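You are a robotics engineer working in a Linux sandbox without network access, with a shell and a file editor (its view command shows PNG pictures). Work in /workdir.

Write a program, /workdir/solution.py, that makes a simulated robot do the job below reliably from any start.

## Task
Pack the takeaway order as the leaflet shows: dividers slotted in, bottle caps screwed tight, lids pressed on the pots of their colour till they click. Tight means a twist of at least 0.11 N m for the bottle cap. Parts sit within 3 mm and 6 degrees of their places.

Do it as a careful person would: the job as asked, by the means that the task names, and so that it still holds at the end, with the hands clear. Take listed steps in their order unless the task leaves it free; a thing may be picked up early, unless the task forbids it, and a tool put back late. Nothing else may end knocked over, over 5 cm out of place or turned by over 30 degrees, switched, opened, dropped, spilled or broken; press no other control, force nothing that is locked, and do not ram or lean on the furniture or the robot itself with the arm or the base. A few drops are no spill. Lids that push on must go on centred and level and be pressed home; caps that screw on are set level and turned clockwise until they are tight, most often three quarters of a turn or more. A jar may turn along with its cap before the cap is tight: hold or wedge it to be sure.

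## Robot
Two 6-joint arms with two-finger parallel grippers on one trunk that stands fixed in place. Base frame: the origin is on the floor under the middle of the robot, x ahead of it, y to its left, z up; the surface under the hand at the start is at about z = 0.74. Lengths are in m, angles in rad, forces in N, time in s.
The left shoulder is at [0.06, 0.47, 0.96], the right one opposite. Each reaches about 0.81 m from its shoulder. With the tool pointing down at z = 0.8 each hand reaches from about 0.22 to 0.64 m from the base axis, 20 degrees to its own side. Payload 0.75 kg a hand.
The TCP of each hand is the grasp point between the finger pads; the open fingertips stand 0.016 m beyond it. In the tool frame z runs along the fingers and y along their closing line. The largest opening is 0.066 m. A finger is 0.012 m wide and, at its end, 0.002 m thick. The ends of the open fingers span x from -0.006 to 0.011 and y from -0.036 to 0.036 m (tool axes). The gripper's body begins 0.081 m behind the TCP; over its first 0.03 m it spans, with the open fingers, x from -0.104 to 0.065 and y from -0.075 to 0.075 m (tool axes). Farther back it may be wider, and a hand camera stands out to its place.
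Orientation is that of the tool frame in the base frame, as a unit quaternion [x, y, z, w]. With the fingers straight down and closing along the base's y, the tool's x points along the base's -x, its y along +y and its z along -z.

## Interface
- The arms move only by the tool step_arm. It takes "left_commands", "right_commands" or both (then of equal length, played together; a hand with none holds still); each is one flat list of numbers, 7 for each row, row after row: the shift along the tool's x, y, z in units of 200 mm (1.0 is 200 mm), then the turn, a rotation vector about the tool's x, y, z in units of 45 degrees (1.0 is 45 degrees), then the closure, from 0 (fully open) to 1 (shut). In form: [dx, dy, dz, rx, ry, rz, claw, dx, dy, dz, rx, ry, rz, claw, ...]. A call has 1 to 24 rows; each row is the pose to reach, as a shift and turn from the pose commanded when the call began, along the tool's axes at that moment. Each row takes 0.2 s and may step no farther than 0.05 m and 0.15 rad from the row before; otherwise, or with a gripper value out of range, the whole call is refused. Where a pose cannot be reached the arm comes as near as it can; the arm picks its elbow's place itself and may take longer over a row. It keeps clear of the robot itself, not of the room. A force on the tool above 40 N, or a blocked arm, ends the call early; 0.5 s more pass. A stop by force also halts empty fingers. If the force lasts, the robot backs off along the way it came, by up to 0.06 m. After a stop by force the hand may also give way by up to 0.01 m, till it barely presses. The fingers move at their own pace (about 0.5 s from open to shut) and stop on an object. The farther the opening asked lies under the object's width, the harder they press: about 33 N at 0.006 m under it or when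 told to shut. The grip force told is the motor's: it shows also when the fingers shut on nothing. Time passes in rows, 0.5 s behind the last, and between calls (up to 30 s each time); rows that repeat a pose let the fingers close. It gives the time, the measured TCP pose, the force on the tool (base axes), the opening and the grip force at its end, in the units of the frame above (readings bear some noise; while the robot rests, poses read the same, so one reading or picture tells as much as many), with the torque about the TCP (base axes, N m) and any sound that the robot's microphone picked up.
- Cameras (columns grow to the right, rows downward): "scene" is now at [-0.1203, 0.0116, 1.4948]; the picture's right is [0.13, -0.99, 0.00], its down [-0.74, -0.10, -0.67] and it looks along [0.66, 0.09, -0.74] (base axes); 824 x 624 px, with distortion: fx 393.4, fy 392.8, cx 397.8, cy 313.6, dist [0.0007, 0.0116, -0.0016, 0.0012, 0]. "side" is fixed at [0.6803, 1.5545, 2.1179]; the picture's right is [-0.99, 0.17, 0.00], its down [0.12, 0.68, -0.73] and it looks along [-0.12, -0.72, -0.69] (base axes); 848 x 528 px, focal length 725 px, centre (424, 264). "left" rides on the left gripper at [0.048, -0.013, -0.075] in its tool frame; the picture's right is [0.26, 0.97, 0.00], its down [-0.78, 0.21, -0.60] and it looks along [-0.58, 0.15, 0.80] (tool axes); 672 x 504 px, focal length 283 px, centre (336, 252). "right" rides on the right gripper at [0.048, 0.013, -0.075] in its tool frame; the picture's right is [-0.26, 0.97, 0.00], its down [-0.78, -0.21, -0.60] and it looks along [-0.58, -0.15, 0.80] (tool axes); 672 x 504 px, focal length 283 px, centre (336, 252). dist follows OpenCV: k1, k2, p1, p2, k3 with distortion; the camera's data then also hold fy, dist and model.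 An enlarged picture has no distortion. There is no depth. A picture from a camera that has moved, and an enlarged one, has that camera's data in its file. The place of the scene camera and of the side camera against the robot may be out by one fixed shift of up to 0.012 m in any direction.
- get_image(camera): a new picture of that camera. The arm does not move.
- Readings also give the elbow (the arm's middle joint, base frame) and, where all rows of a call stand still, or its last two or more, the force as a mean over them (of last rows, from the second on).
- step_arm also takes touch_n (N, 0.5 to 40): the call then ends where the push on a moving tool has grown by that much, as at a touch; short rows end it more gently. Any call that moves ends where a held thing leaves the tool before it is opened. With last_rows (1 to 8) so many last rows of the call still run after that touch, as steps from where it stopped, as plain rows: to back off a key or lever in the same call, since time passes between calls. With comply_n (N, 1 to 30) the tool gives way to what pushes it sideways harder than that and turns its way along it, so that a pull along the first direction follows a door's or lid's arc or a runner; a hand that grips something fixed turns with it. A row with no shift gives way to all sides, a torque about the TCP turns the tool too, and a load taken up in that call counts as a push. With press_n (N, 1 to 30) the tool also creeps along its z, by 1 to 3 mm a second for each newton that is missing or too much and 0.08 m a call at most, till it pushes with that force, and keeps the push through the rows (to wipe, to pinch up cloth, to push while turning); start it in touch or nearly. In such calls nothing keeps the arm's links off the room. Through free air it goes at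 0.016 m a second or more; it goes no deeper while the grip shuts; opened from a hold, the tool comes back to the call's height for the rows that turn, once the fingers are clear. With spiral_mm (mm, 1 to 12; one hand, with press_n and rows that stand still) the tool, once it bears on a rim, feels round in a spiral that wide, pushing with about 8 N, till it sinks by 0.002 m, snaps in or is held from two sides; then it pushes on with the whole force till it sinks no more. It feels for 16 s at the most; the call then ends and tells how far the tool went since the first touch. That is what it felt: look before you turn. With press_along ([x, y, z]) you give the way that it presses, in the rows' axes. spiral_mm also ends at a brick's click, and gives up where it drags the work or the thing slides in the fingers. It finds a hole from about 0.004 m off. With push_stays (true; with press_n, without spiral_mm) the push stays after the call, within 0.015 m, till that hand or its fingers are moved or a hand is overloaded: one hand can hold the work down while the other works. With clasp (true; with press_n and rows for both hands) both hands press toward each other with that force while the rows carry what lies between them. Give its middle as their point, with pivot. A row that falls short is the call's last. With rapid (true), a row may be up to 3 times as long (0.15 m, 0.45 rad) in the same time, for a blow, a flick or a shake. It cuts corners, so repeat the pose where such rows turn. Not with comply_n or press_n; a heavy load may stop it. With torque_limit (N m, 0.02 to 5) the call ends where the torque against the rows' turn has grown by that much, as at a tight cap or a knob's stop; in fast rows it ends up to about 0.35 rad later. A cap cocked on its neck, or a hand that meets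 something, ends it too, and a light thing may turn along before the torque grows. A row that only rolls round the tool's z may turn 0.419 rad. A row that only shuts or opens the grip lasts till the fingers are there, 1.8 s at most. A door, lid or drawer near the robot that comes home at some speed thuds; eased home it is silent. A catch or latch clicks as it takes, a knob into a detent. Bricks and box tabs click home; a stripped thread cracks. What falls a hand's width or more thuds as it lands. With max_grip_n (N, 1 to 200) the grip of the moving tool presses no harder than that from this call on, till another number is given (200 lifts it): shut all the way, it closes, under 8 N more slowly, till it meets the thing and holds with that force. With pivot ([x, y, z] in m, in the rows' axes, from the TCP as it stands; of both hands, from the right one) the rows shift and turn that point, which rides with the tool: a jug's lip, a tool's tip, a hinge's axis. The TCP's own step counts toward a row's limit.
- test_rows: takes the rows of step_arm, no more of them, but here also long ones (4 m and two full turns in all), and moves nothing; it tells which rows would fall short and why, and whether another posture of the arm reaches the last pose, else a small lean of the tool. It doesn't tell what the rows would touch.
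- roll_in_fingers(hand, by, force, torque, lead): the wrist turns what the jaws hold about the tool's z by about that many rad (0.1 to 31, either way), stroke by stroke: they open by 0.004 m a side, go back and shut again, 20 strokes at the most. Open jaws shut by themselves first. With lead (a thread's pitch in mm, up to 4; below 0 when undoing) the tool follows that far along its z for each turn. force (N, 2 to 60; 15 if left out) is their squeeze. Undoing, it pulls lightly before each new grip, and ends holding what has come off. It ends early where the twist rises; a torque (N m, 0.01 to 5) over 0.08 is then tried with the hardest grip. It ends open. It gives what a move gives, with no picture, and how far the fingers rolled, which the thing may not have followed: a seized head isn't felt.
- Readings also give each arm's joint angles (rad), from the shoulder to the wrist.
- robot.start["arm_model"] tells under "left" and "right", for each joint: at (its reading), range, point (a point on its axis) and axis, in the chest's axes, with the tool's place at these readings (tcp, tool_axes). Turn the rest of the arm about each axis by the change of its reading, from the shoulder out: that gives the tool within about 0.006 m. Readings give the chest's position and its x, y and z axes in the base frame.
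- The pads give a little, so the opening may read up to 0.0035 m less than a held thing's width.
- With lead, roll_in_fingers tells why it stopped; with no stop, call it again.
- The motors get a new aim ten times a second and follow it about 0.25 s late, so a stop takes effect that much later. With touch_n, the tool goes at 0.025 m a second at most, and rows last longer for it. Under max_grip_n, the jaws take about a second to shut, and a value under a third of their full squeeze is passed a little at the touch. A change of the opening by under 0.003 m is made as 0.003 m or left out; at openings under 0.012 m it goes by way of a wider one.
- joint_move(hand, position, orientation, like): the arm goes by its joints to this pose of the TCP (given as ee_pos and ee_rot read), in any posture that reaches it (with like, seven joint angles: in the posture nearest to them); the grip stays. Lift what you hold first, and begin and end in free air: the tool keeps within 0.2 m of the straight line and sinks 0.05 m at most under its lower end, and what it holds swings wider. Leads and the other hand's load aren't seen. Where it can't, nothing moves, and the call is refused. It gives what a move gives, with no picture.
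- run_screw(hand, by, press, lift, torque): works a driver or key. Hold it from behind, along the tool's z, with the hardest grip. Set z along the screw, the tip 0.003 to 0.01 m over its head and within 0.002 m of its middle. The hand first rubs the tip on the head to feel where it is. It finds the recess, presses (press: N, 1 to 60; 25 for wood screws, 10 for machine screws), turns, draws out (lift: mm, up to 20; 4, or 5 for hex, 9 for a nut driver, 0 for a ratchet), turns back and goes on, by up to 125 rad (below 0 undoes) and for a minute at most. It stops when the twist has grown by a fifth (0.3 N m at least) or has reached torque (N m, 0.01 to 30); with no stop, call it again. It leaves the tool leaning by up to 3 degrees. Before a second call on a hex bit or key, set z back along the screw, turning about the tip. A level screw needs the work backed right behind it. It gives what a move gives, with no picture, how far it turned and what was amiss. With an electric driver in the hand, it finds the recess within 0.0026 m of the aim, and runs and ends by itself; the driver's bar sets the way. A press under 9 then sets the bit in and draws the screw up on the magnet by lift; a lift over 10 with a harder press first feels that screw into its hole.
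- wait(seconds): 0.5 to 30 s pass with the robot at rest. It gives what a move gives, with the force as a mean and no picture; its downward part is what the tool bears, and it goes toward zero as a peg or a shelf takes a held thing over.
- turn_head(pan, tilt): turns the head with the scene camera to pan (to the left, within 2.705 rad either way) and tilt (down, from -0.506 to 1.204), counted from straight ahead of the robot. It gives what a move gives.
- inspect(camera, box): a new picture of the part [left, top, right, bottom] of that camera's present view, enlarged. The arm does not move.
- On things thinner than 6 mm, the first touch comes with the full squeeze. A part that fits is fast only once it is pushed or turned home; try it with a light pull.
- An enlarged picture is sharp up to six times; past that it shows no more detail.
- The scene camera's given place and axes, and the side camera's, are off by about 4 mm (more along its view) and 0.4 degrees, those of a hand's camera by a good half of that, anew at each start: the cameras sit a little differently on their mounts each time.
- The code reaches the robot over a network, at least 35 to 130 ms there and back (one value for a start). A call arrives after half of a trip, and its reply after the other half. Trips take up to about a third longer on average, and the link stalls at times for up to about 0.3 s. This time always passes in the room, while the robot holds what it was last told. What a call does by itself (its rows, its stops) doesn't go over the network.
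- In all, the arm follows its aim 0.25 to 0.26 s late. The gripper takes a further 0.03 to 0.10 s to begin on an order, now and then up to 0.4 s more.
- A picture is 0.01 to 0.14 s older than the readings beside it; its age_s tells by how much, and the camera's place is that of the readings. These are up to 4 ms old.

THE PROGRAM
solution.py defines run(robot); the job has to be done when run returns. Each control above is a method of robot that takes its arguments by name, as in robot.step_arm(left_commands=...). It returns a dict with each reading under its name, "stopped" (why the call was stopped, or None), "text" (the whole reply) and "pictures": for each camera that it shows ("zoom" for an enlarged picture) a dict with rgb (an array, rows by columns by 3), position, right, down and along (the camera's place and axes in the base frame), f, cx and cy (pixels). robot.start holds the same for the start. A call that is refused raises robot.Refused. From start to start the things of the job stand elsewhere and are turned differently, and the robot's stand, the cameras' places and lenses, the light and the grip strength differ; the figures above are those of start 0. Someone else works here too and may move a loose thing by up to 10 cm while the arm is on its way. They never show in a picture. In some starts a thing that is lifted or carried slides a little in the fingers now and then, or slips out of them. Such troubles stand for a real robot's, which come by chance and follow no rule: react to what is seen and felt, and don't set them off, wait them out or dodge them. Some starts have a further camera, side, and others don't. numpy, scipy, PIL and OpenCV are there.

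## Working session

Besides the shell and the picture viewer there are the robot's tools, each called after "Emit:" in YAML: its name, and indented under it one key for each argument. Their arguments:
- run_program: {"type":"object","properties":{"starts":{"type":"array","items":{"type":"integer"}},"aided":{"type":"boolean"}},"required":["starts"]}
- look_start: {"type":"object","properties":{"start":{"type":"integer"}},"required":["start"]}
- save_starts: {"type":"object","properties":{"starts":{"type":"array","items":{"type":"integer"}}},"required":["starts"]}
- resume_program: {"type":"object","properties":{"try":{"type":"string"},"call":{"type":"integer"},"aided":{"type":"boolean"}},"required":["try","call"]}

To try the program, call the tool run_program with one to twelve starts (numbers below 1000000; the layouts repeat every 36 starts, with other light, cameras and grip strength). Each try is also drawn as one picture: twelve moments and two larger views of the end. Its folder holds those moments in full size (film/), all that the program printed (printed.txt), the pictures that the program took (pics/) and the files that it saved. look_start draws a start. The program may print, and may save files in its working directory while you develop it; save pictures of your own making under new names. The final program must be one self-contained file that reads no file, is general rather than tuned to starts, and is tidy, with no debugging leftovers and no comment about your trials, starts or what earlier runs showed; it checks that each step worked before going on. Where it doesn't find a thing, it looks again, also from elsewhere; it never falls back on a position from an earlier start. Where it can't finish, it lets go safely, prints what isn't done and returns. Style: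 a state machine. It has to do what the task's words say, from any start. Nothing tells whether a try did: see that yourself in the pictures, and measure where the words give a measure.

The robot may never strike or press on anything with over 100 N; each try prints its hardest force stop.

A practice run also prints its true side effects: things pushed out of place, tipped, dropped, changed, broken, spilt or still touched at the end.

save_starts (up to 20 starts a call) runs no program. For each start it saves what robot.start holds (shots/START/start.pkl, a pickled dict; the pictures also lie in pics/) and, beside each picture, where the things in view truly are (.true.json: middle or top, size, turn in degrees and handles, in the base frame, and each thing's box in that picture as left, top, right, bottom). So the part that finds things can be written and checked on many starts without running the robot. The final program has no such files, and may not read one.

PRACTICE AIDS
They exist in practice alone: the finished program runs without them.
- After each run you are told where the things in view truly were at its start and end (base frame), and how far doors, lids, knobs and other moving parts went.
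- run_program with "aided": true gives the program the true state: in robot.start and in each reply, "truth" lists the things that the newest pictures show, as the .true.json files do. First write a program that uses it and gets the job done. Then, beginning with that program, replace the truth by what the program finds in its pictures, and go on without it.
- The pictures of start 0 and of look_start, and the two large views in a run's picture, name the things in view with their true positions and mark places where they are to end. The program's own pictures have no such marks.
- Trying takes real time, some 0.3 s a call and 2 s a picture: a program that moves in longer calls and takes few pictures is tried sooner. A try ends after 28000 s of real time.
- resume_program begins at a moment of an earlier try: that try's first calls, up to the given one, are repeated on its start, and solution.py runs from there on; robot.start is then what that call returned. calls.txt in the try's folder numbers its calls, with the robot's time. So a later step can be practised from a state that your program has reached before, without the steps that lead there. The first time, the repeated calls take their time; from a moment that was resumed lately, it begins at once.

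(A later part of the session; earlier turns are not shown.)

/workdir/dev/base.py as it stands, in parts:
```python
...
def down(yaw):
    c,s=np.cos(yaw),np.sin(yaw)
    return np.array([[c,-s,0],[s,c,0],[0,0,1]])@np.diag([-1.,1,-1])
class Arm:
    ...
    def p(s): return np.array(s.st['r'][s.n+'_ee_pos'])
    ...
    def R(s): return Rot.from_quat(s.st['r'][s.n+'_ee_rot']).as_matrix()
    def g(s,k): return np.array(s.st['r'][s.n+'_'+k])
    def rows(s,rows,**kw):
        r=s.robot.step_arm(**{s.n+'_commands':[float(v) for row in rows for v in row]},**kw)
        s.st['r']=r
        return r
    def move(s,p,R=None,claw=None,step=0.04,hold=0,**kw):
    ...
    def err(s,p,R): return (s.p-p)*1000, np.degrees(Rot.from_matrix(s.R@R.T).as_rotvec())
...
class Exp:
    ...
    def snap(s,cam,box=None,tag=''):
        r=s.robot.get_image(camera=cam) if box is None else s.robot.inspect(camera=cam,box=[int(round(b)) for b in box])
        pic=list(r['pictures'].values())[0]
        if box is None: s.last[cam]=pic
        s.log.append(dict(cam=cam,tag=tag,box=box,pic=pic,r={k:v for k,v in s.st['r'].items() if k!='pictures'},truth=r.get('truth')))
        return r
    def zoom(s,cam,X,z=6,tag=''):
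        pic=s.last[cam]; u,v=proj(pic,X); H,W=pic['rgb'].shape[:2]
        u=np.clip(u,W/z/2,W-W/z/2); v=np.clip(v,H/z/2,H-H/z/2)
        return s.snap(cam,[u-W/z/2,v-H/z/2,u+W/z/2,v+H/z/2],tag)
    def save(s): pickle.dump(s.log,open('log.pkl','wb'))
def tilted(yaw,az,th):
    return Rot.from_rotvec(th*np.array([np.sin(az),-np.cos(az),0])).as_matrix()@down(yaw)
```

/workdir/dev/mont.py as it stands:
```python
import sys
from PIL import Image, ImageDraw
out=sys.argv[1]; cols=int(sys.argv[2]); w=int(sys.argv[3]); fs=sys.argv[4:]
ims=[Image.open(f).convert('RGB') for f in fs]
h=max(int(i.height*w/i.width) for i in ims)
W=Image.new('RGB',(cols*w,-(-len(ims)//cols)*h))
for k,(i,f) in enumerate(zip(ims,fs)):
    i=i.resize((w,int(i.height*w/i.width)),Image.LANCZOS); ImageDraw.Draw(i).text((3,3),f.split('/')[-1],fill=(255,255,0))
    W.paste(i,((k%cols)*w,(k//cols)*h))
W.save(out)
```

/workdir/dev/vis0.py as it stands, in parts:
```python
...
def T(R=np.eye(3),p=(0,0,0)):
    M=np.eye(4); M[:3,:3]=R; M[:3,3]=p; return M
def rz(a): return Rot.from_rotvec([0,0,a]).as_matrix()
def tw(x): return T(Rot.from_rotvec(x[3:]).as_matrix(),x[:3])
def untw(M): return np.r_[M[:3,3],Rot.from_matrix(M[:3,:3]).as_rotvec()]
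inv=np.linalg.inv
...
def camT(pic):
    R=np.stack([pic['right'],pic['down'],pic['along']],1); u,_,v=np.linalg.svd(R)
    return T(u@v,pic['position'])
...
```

View /tmp/a.png

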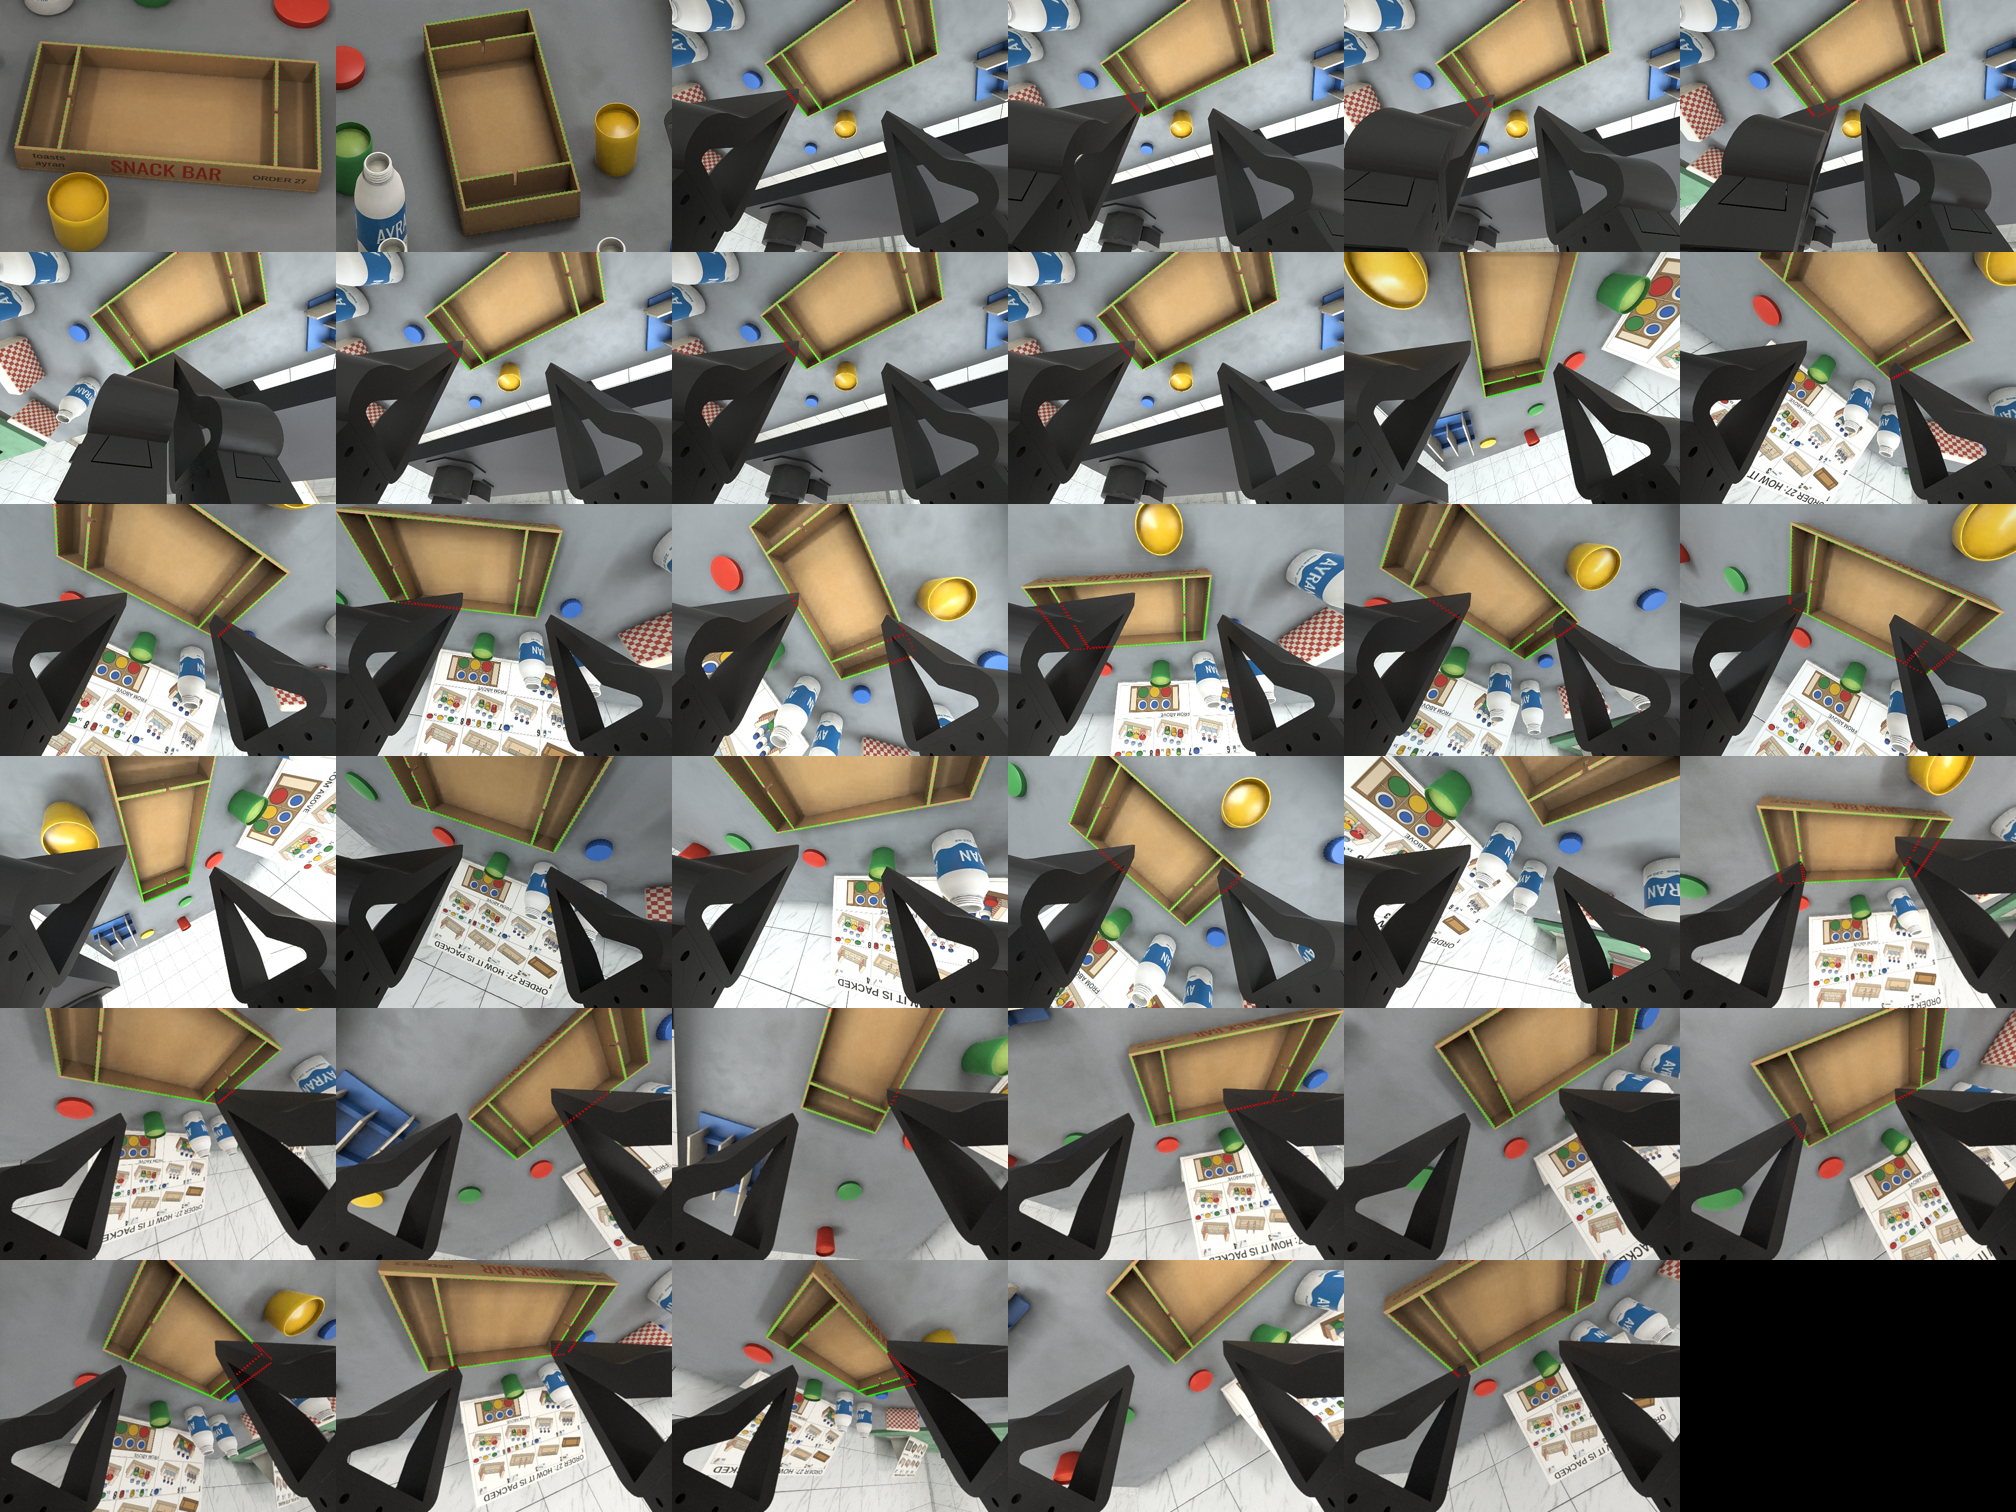

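```bash
cd /workdir; cat > dev/kin0.py <<'E'
from vis0 import *
def rx(a): return Rot.from_rotvec([a,0,0]).as_matrix()
def ry(a): return Rot.from_rotvec([0,a,0]).as_matrix()
def fk(side,q,g=(0.3,0.06,0.3,0.2),frames=False):
    s=1 if side=='left' else -1
    R0=rz(-s*q[0]); p0=np.array([0.06,s*0.47,0.96])
    R1=R0@ry(q[1]); p2=p0+R1@[g[1],0,g[0]]
    R2=R1@ry(q[2]-np.pi/2); p4=p2+R2@[g[2],0,0]
    R3=R2@rx(-s*q[3]); R4=R3@ry(q[4]); R5=R4@rx(-s*q[5])
    M=T(R5@np.array([[0,0,1],[0,1,0],[-1,0,0.]]),p4+R5@[g[3],0,0])
    if frames: return M,[(p0,np.array([0,0,-s])),(p0,R0[:,1]),(p2,R0[:,1]),(p4,-s*R2[:,0]),(p4,R3[:,1]),(p4,-s*R4[:,0])]
    return M
def Q(r,side): return np.delete(np.array(r[side+'_joint angles']),2)
def EE(r,side): return T(Rot.from_quat(r[side+'_ee_rot']).as_matrix(),r[side+'_ee_pos'])
E
cat > /tmp/f.py <<'E'
import sys; sys.path.insert(0,'dev')
from kin0 import *
log=pickle.load(open('runs/004_start0/log.pkl','rb'))
fits=pickle.load(open('/tmp/fit4.pkl','rb'))
W=T(rz(np.radians(-88)),[0.432,0.064,0.74])
for side in ('left','right'):
    D=[(log[k],M) for k,M,_,_ in fits if log[k]['cam']==side][4 if side=='left' else 0:]
    f=lambda g:np.concatenate([untw(inv(fk(side,Q(l['r'],side),g))@EE(l['r'],side))[:3] for l,M in D])
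    s=least_squares(f,[0.3,0.06,0.3,0.2]); print(s.x,np.abs(s.fun).max())
    print(np.array([untw(inv(fk(side,Q(l['r'],side),s.x))@EE(l['r'],side)) for l,M in D])[::4]*1000)
    X=np.array([untw(inv(EE(l['r'],side))@camT(l['pic'])) for l,M in D]); print('mount',X.mean(0),X.std(0))
    mount=tw(X.mean(0))
    def res(x,l,M):
        q=Q(l['r'],side); 
        P=EE(l['r'],side)@inv(fk(side,q))@fk(side,q+x[:6])
        P=fk(side,q+x[:6])@inv(fk(side,q))@camT(l['pic'])@tw(x[6:12])
        Wt=W@tw([x[12],x[13],0,0,0,x[14]])
        return untw(inv(P)@Wt@inv(M))*[1000,1000,1000,200,200,200]
    f=lambda x:np.concatenate([res(x,l,M) for l,M in D]+[x[6:9]*200,x[9:12]*100,x[12:14]*1000,x[14:]*100])
    s=least_squares(f,np.zeros(15)); print('off',np.degrees(s.x[:6]),'cam',s.x[6:9]*1000,np.degrees(s.x[9:12]),s.x[12:])
    print(np.array([res(s.x,l,M) for l,M in D]).round(1))
E
python3 /tmp/f.py
```

```text
[0.3001 0.0594 0.3002 0.1998] 0.000604774771755634
[[ 0.0102 -0.0519 -0.312   1.8658 -0.1807  0.0836]
 [-0.5296 -0.1091 -0.0326  0.2074 -3.4564  1.1147]
 [ 0.1601 -0.205   0.4585  0.3165 -0.2844 -1.3103]
 [ 0.408  -0.0867  0.4236 -0.7304 -0.2856  0.0735]
 [ 0.2292  0.4608  0.6048 -1.2824 -0.8633  0.7003]]
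mount [ 0.0479 -0.0126 -0.0755 -0.5432 -0.4187  1.2648] [0.0006 0.0005 0.0002 0.0007 0.0014 0.0008]
off [ 0.3     0.4995 -0.5466 -1.9062  1.416   0.9662] cam [-1.4138 -2.8903 -5.5353] [-0.0582  0.0207  0.0444] [-0.0011 -0.0009  0.0005]
[[ 0.3  0.6 -0.4  0.4 -0.2  0.1]
 [ 0.5  0.3 -0.4  0.1 -0.3  0. ]
 [ 0.6 -0.1 -0.5 -0.  -0.2  0.1]
 [ 0.5  0.2 -0.4  0.1 -0.2  0. ]
 [-0.5 -0.5 -0.1  0.5 -0.  -0. ]
 [-0.3 -0.2  0.3 -0.1  0.3  0.2]
 [-0.2  0.  -0.2 -0.3  0.1 -0. ]
 [ 0.  -0.1  0.2 -0.1 -0.  -0.1]
 [ 0.1 -0.1 -0.3 -0.3 -0.3 -0.5]
 [ 0.6 -0.2  0.5 -0.1 -0.1 -0.2]
 [-0.2  0.1  0.3 -0.1 -0.2 -0. ]
 [ 0.2 -0.1  0.2 -0.4  0.2 -0.1]
 [-0.4 -0.5 -0.4  0.1 -0.3 -0.4]
 [ 0.6  0.2  0.1  0.5  0.3  0. ]
 [-0.2  0.4  0.1  0.2  0.  -0.2]
 [-0.   0.   0.3 -0.4 -0.  -0.5]
 [-1.4 -0.2  0.3 -0.2  1.   1.5]]
[0.3001 0.0587 0.3004 0.2003] 0.0006095156986693495
[[ 0.2257 -0.2839  0.3867  2.5737 -0.3653  2.1586]
 [-0.1959  0.2358 -0.1706 -0.6823  0.3617 -0.1963]
 [ 0.393  -0.0885  0.1519  0.0926  1.8968  0.8343]]
mount [ 0.0479  0.0128 -0.0757 -0.4477 -0.5833  1.759 ] [0.0002 0.0002 0.0002 0.0009 0.0016 0.0008]
off [-0.4913  0.3798 -0.2899  0.2504  1.163  -5.1573] cam [0.2423 0.8408 1.5109] [ 0.0776 -0.1821 -0.1473] [ 0.0004 -0.0004 -0.0065]
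[[ 0.4  0.3  0.2  0.1 -0.3 -0.2]
 [ 0.2 -0.4  0.  -0.   0.  -0.2]
 [-0.8  0.2  0.5 -0.1  0.2  0.2]
 [ 0.4 -0.1 -0.4  0.  -0.3  0. ]
 [-0.4 -0.4  0.2 -0.2  0.3  0. ]
 [-0.  -0.5 -0.3 -0.6  0.2  0.2]
 [ 0.3  0.1 -0.3 -0.3 -0.2  0.1]
 [ 0.4  0.8 -0.1 -0.3  0.   0.1]
 [-0.3  0.1 -0.   0.2 -0.  -0.1]
 [-0.4 -0.3  0.4  0.6  0.1 -0.2]
 [ 0.5  0.4 -0.1  0.4 -0.4  0.1]
 [-0.4 -0.1 -0.1  0.2  0.2 -0.1]]
```

```bash
cd /workdir; cat > /tmp/g.py <<'E'
import sys; sys.path.insert(0,'dev')
from kin0 import *
from PIL import Image
log=pickle.load(open('runs/004_start0/log.pkl','rb'))
fits={k:M for k,M,_,_ in pickle.load(open('/tmp/fit4.pkl','rb'))}
W=T(rz(np.radians(-88)),[0.432,0.064,0.74])
cam={'scene':W@inv(fits[1]),'side':W@inv(fits[2])}
off=np.radians([0.3,0.4995,-0.5466,-1.9062,1.416,0.9662])
# visual hull of the left gripper in its tool frame
g=np.stack(np.meshgrid(np.arange(-0.13,0.09,0.002),np.arange(-0.1,0.1,0.002),np.arange(-0.24,0.03,0.002),indexing='ij'),-1)
occ=np.ones(g.shape[:3],bool); seen=np.zeros(g.shape[:3],int)
for k,l in enumerate(log):
    if l['tag'] in('grip',):
        q=Q(l['r'],'left'); P=fk('left',q+off); pic=l['pic']
        Xc=ap(inv(cam[l['cam']])@P,g.reshape(-1,3)); p=pr(pic,Xc)
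        m=(pic['rgb'].max(2)<75).astype('u1'); m=cv2.dilate(m,np.ones((3,3)))
        H,Wd=m.shape; ins=(p[:,0]>0)&(p[:,0]<Wd-1)&(p[:,1]>0)&(p[:,1]<H-1)
        v=np.ones(len(p),bool); v[ins]=m[p[ins,1].astype(int),p[ins,0].astype(int)]>0
        occ&=v.reshape(occ.shape)
ims=[]
for ax in (0,1):
    a=occ.sum(ax).T; im=cv2.resize(np.where(a>0,np.clip(160-a*4,0,255),255).astype('u1'),None,fx=6,fy=6,interpolation=cv2.INTER_NEAREST)
    im=np.dstack([im]*3); x0=-0.1 if ax==0 else -0.13
    for x in np.arange(-0.12,0.1,0.02):
        u=int((x-x0)*3000+3); cv2.line(im,(u,0),(u,2000),(255,0,0) if abs(x)<1e-6 else (0,160,255),1); cv2.putText(im,f'{x*1000:.0f}',(u,12),0,0.4,(255,0,0))
    for z in np.arange(-0.24,0.03,0.02):
        u=int((z+0.24)*3000+3); cv2.line(im,(0,u),(2000,u),(255,0,0) if abs(z)<1e-6 else (0,160,255),1); cv2.putText(im,f'{z*1000:.0f}',(0,u),0,0.4,(255,0,0))
    ims.append(im)
Image.fromarray(np.hstack(ims)).save('/tmp/a.png')
E
python3 /tmp/g.py
```

```text
(no output)
```

View /tmp/a.png

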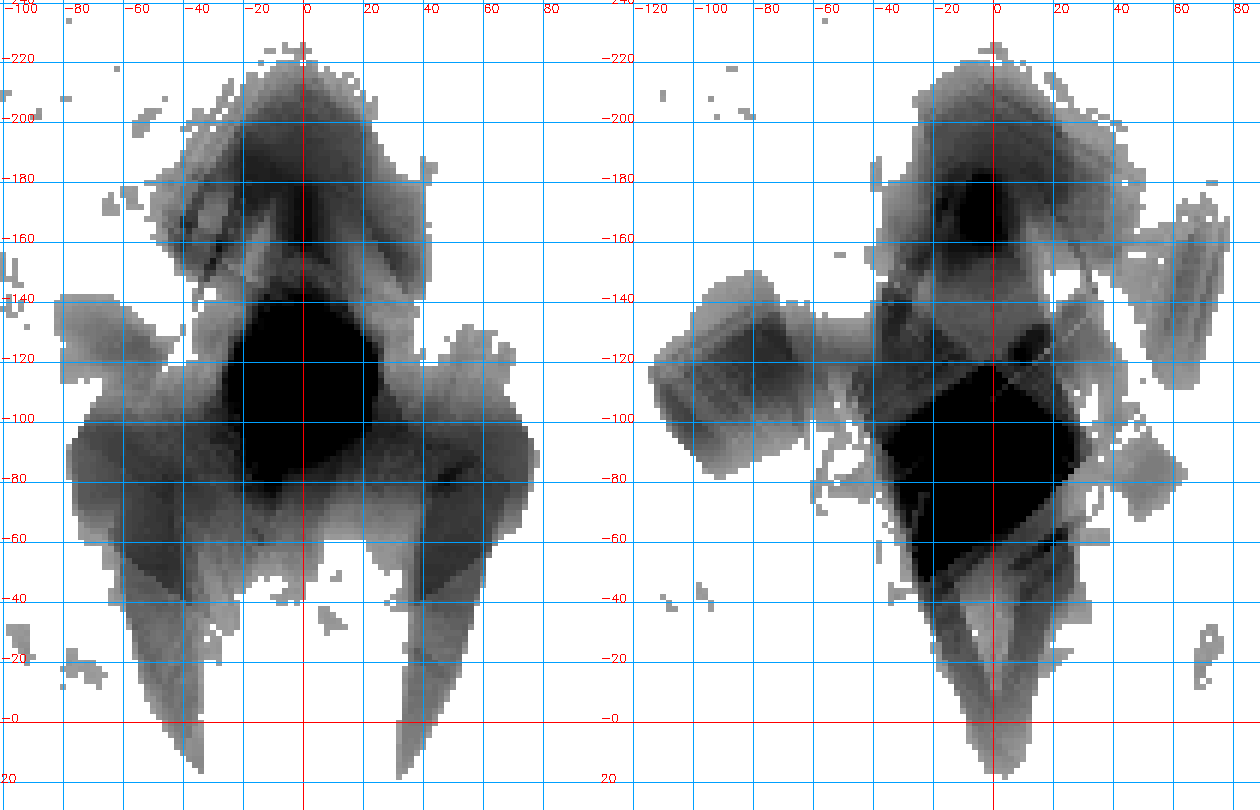

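```bash
cd /workdir; cat dev/base.py > solution.py; cat >> solution.py <<'E'
def run(robot):
    e=Exp(robot); L,R=e.L,e.R
    R.move([0.25,-0.3,1.0])
    def close(A,p,Rm,X,tag,z=2.5):
        A.move(np.array(p)*[1,1,0]+[0,0,0.93],Rm); A.move(p,Rm); r=A.move(p,Rm,hold=2); print(tag,*A.err(p,Rm),r['stopped'])
        e.snap(A.n,tag=tag)
        for x in X: e.zoom(A.n,x,z,tag+'_z')
        A.move(np.array(p)*[1,1,0]+[0,0,0.93])
    close(R,[0.385,-0.237,0.79],tilted(np.pi,0,-0.2),[[0.316,-0.237,0.766],[0.316,-0.32,0.766]],'long',2.0)
    close(R,[0.24,-0.236,0.82],tilted(0,0,0.2),[[0.236,-0.236,0.766]],'short',2.0)
    close(R,[0.47,-0.40,0.79],tilted(0,0,0.6),[[0.541,-0.413,0.766]],'pot',2.5)
    close(R,[0.54,-0.413,0.83],tilted(0,0,0.0),[[0.541,-0.413,0.78]],'pot',2.0)
    close(R,[0.36,-0.40,0.79],tilted(-np.pi/2,-np.pi/2,0.3),[],'lid',2.0)
    R.move([0.25,-0.55,1.05],down(0))
    close(L,[0.43,0.02,0.80],tilted(-np.pi/2,-np.pi/2,0.5),[[0.435,-0.033,0.768]],'notch',5)
    close(L,[0.25,0.269,0.79],tilted(0,0,0.3),[[0.255,0.269,0.747]],'cap',4)
    close(L,[0.28,0.36,0.84],tilted(0,0,0.7),[[0.365,0.361,0.84]],'bottle',3)
    close(L,[0.36,0.36,0.90],tilted(0,0,0.0),[[0.365,0.361,0.85]],'bottle',3)
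    close(L,[0.34,0.58,0.86],tilted(0,0,0.0),[],'toast',3)
    # joint following
    p=np.array([0.36,0.15,0.95]); L.move(p,tilted(-0.7,-0.7,0.4)); L.move(p,tilted(-0.7,-0.7,0.4))
    rng=np.random.default_rng(1); rec=[(np.zeros(7),1,{k:v for k,v in e.st['r'].items() if k.startswith('left')})]
    tot=np.zeros(3)
    for k in range(90):
        s=[0.002,0.005,0.02][k%3] if k<60 else 0.001
        d=rng.normal(0,s,3)-(tot*0.3 if k<60 else 0); tot+=d
        if k>=60: d=np.array([0,0.001,0])*(1 if k<75 else -1)
        n=int(np.ceil(np.linalg.norm(d)/0.04)); row=np.r_[d/0.2,0,0,0,0]
        r=L.rows([row*min(1,(i+1)/n) for i in range(n+(2 if k%2 else 0))])
        rec.append((row,n,{k:v for k,v in r.items() if k.startswith('left')}))
        if k%10==9:
            r=robot.wait(seconds=2); rec.append((np.zeros(7),0,{k:v for k,v in r.items() if k.startswith('left')}))
    pickle.dump(rec,open('rec.pkl','wb'))
    # is the carrier loose
    L.move([0.43,0.12,0.9],down(0),claw=1,hold=3); L.move([0.43,0.12,0.775]); L.move([0.43,0.12,0.775])
    for k in range(12):
        r=L.rows([[0,0.05,0,0,0,0,1]]*3); print(L.p,L.g('contact_force'),r['stopped'])
        if abs(L.g('contact_force')[1])>15: break
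    L.rows([[0,-0.05,0,0,0,0,1]]); L.move(L.p+[0,0,0.12])
    e.save()
E
```

```text
(no output)
```

Emit:
run_program:
  starts: [0]
  aided: true

```text
start 0: the program ran to its end; ended at 219 s after 179 calls; force stops 0; side effects: none; picture: runs/005_start0/film.png
truly, at the start (base frame, m): takeaway carrier middle [0.432, 0.064, 0.757], turned -88.0 degrees; long divider middle [0.316, -0.237, 0.766], turned -90.0 degrees; short divider middle [0.236, -0.236, 0.766], turned -90.0 degrees; short divider middle [0.276, -0.236, 0.766], turned -90.0 degrees; ayran bottle middle [0.584, 0.324, 0.8], turned 28.0 degrees; ayran bottle middle [0.587, 0.215, 0.8], turned -137.0 degrees; ayran bottle middle [0.365, 0.361, 0.8], turned 178.0 degrees; relish pot middle [0.541, -0.413, 0.766], turned 166.0 degrees; mustard pot middle [0.306, 0.13, 0.766], turned 0.0 degrees; herb dip pot middle [0.61, 0.105, 0.766], turned 36.0 degrees; wrapped toast middle [0.494, 0.432, 0.78], turned 145.0 degrees; wrapped toast middle [0.347, 0.581, 0.78], turned -175.0 degrees; bottle cap middle [0.255, 0.269, 0.747], turned 109.0 degrees; bottle cap middle [0.482, 0.267, 0.747], turned -45.0 degrees; bottle cap middle [0.473, 0.523, 0.747], turned -158.0 degrees; red pot lid middle [0.607, -0.056, 0.745], turned 24.0 degrees
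truly, at the end (base frame, m): takeaway carrier middle [0.432, 0.16, 0.757], turned -91.0 degrees; long divider middle [0.316, -0.237, 0.766], turned -90.0 degrees; short divider middle [0.236, -0.236, 0.766], turned -90.0 degrees; short divider middle [0.276, -0.236, 0.766], turned -90.0 degrees; ayran bottle middle [0.584, 0.324, 0.8], turned 28.0 degrees; ayran bottle middle [0.587, 0.215, 0.8], turned -137.0 degrees; ayran bottle middle [0.365, 0.361, 0.8], turned 178.0 degrees; relish pot middle [0.541, -0.413, 0.766], turned 166.0 degrees; mustard pot middle [0.306, 0.13, 0.766], turned 0.0 degrees; herb dip pot middle [0.61, 0.105, 0.766], turned 36.0 degrees; wrapped toast middle [0.494, 0.432, 0.78], turned 145.0 degrees; wrapped toast middle [0.347, 0.581, 0.78], turned -175.0 degrees; bottle cap middle [0.255, 0.269, 0.747], turned 109.0 degrees; bottle cap middle [0.483, 0.315, 0.747], turned -45.0 degrees; bottle cap middle [0.473, 0.523, 0.747], turned -158.0 degrees; red pot lid middle [0.607, -0.056, 0.745], turned 24.0 degrees
long [ 1.7  0.3 -2.3] [ 0.2395 -0.209   0.0912] None
short [ 0.9  0.8 -0.1] [ 0.114  -0.019   0.0114] None
pot [-0.9  0.5 -1. ] [-0.2865  0.0794  0.1511] None
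pot [-0.2 -1.2 -1.7] [-0.2292  0.3438 -0.2292] None
lid [-0.8 -0.1 -0.8] [ 0.0351 -0.0922 -0.068 ] None
notch [-0.6 -1.4 -1.2] [ 0.0058  0.0968 -0.2755] None
cap [-3.5  2.2 -1.8] [ 0.477   0.3936 -0.8553] None
bottle [ 0.2  0.3 -1.7] [ 0.5589 -0.0257 -0.5281] None
bottle [ 1.1  1.  -1.9] [0.     0.3438 0.3438] None
toast [ 1.8 -0.2 -1.7] [0.1146 0.2292 0.    ] None
[0.4272 0.1314 0.7635] [ 8.3 -8.  -3. ] None
[0.4251 0.1418 0.76  ] [ 11.8 -10.3  -5.5] None
[0.4254 0.1509 0.7601] [ 11.1 -11.2  -6.3] None
[0.4264 0.1619 0.76  ] [ 11.7 -10.8  -6.5] None
[0.4275 0.1721 0.7603] [ 9.5 -8.9 -6.8] None
[0.4278 0.1823 0.7613] [11.4 -9.4 -7.6] None
[0.4282 0.1922 0.7616] [10.9 -8.8 -7.2] None
[0.4277 0.2025 0.7614] [10.3 -8.9 -5.8] None
[0.427  0.2125 0.7619] [ 9.9 -8.5 -7.2] None
[0.426  0.2223 0.7607] [10.5 -8.1 -7.5] None
[0.4256 0.2321 0.7615] [10.6 -7.7 -7.1] None
[0.4256 0.2408 0.7603] [ 9.9 -5.6 -6.1] None
```

```bash
cd /workdir; d=$(ls -d runs/* | tail -1); cd $d/pics; python3 ../../../dev/mont.py /tmp/a.png 4 500 $(ls *.png | grep -v ^000); ls *.png | tr '\n' ' '
```

```text
000_left.png 000_right.png 000_scene.png 000_side.png 006_right.png 007_zoom.png 008_zoom.png 014_right.png 015_zoom.png 021_right.png 022_zoom.png 028_right.png 029_zoom.png 036_right.png 043_left.png 044_zoom.png 050_left.png 051_zoom.png 057_left.png 058_zoom.png 064_left.png 065_zoom.png 071_left.png 
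```

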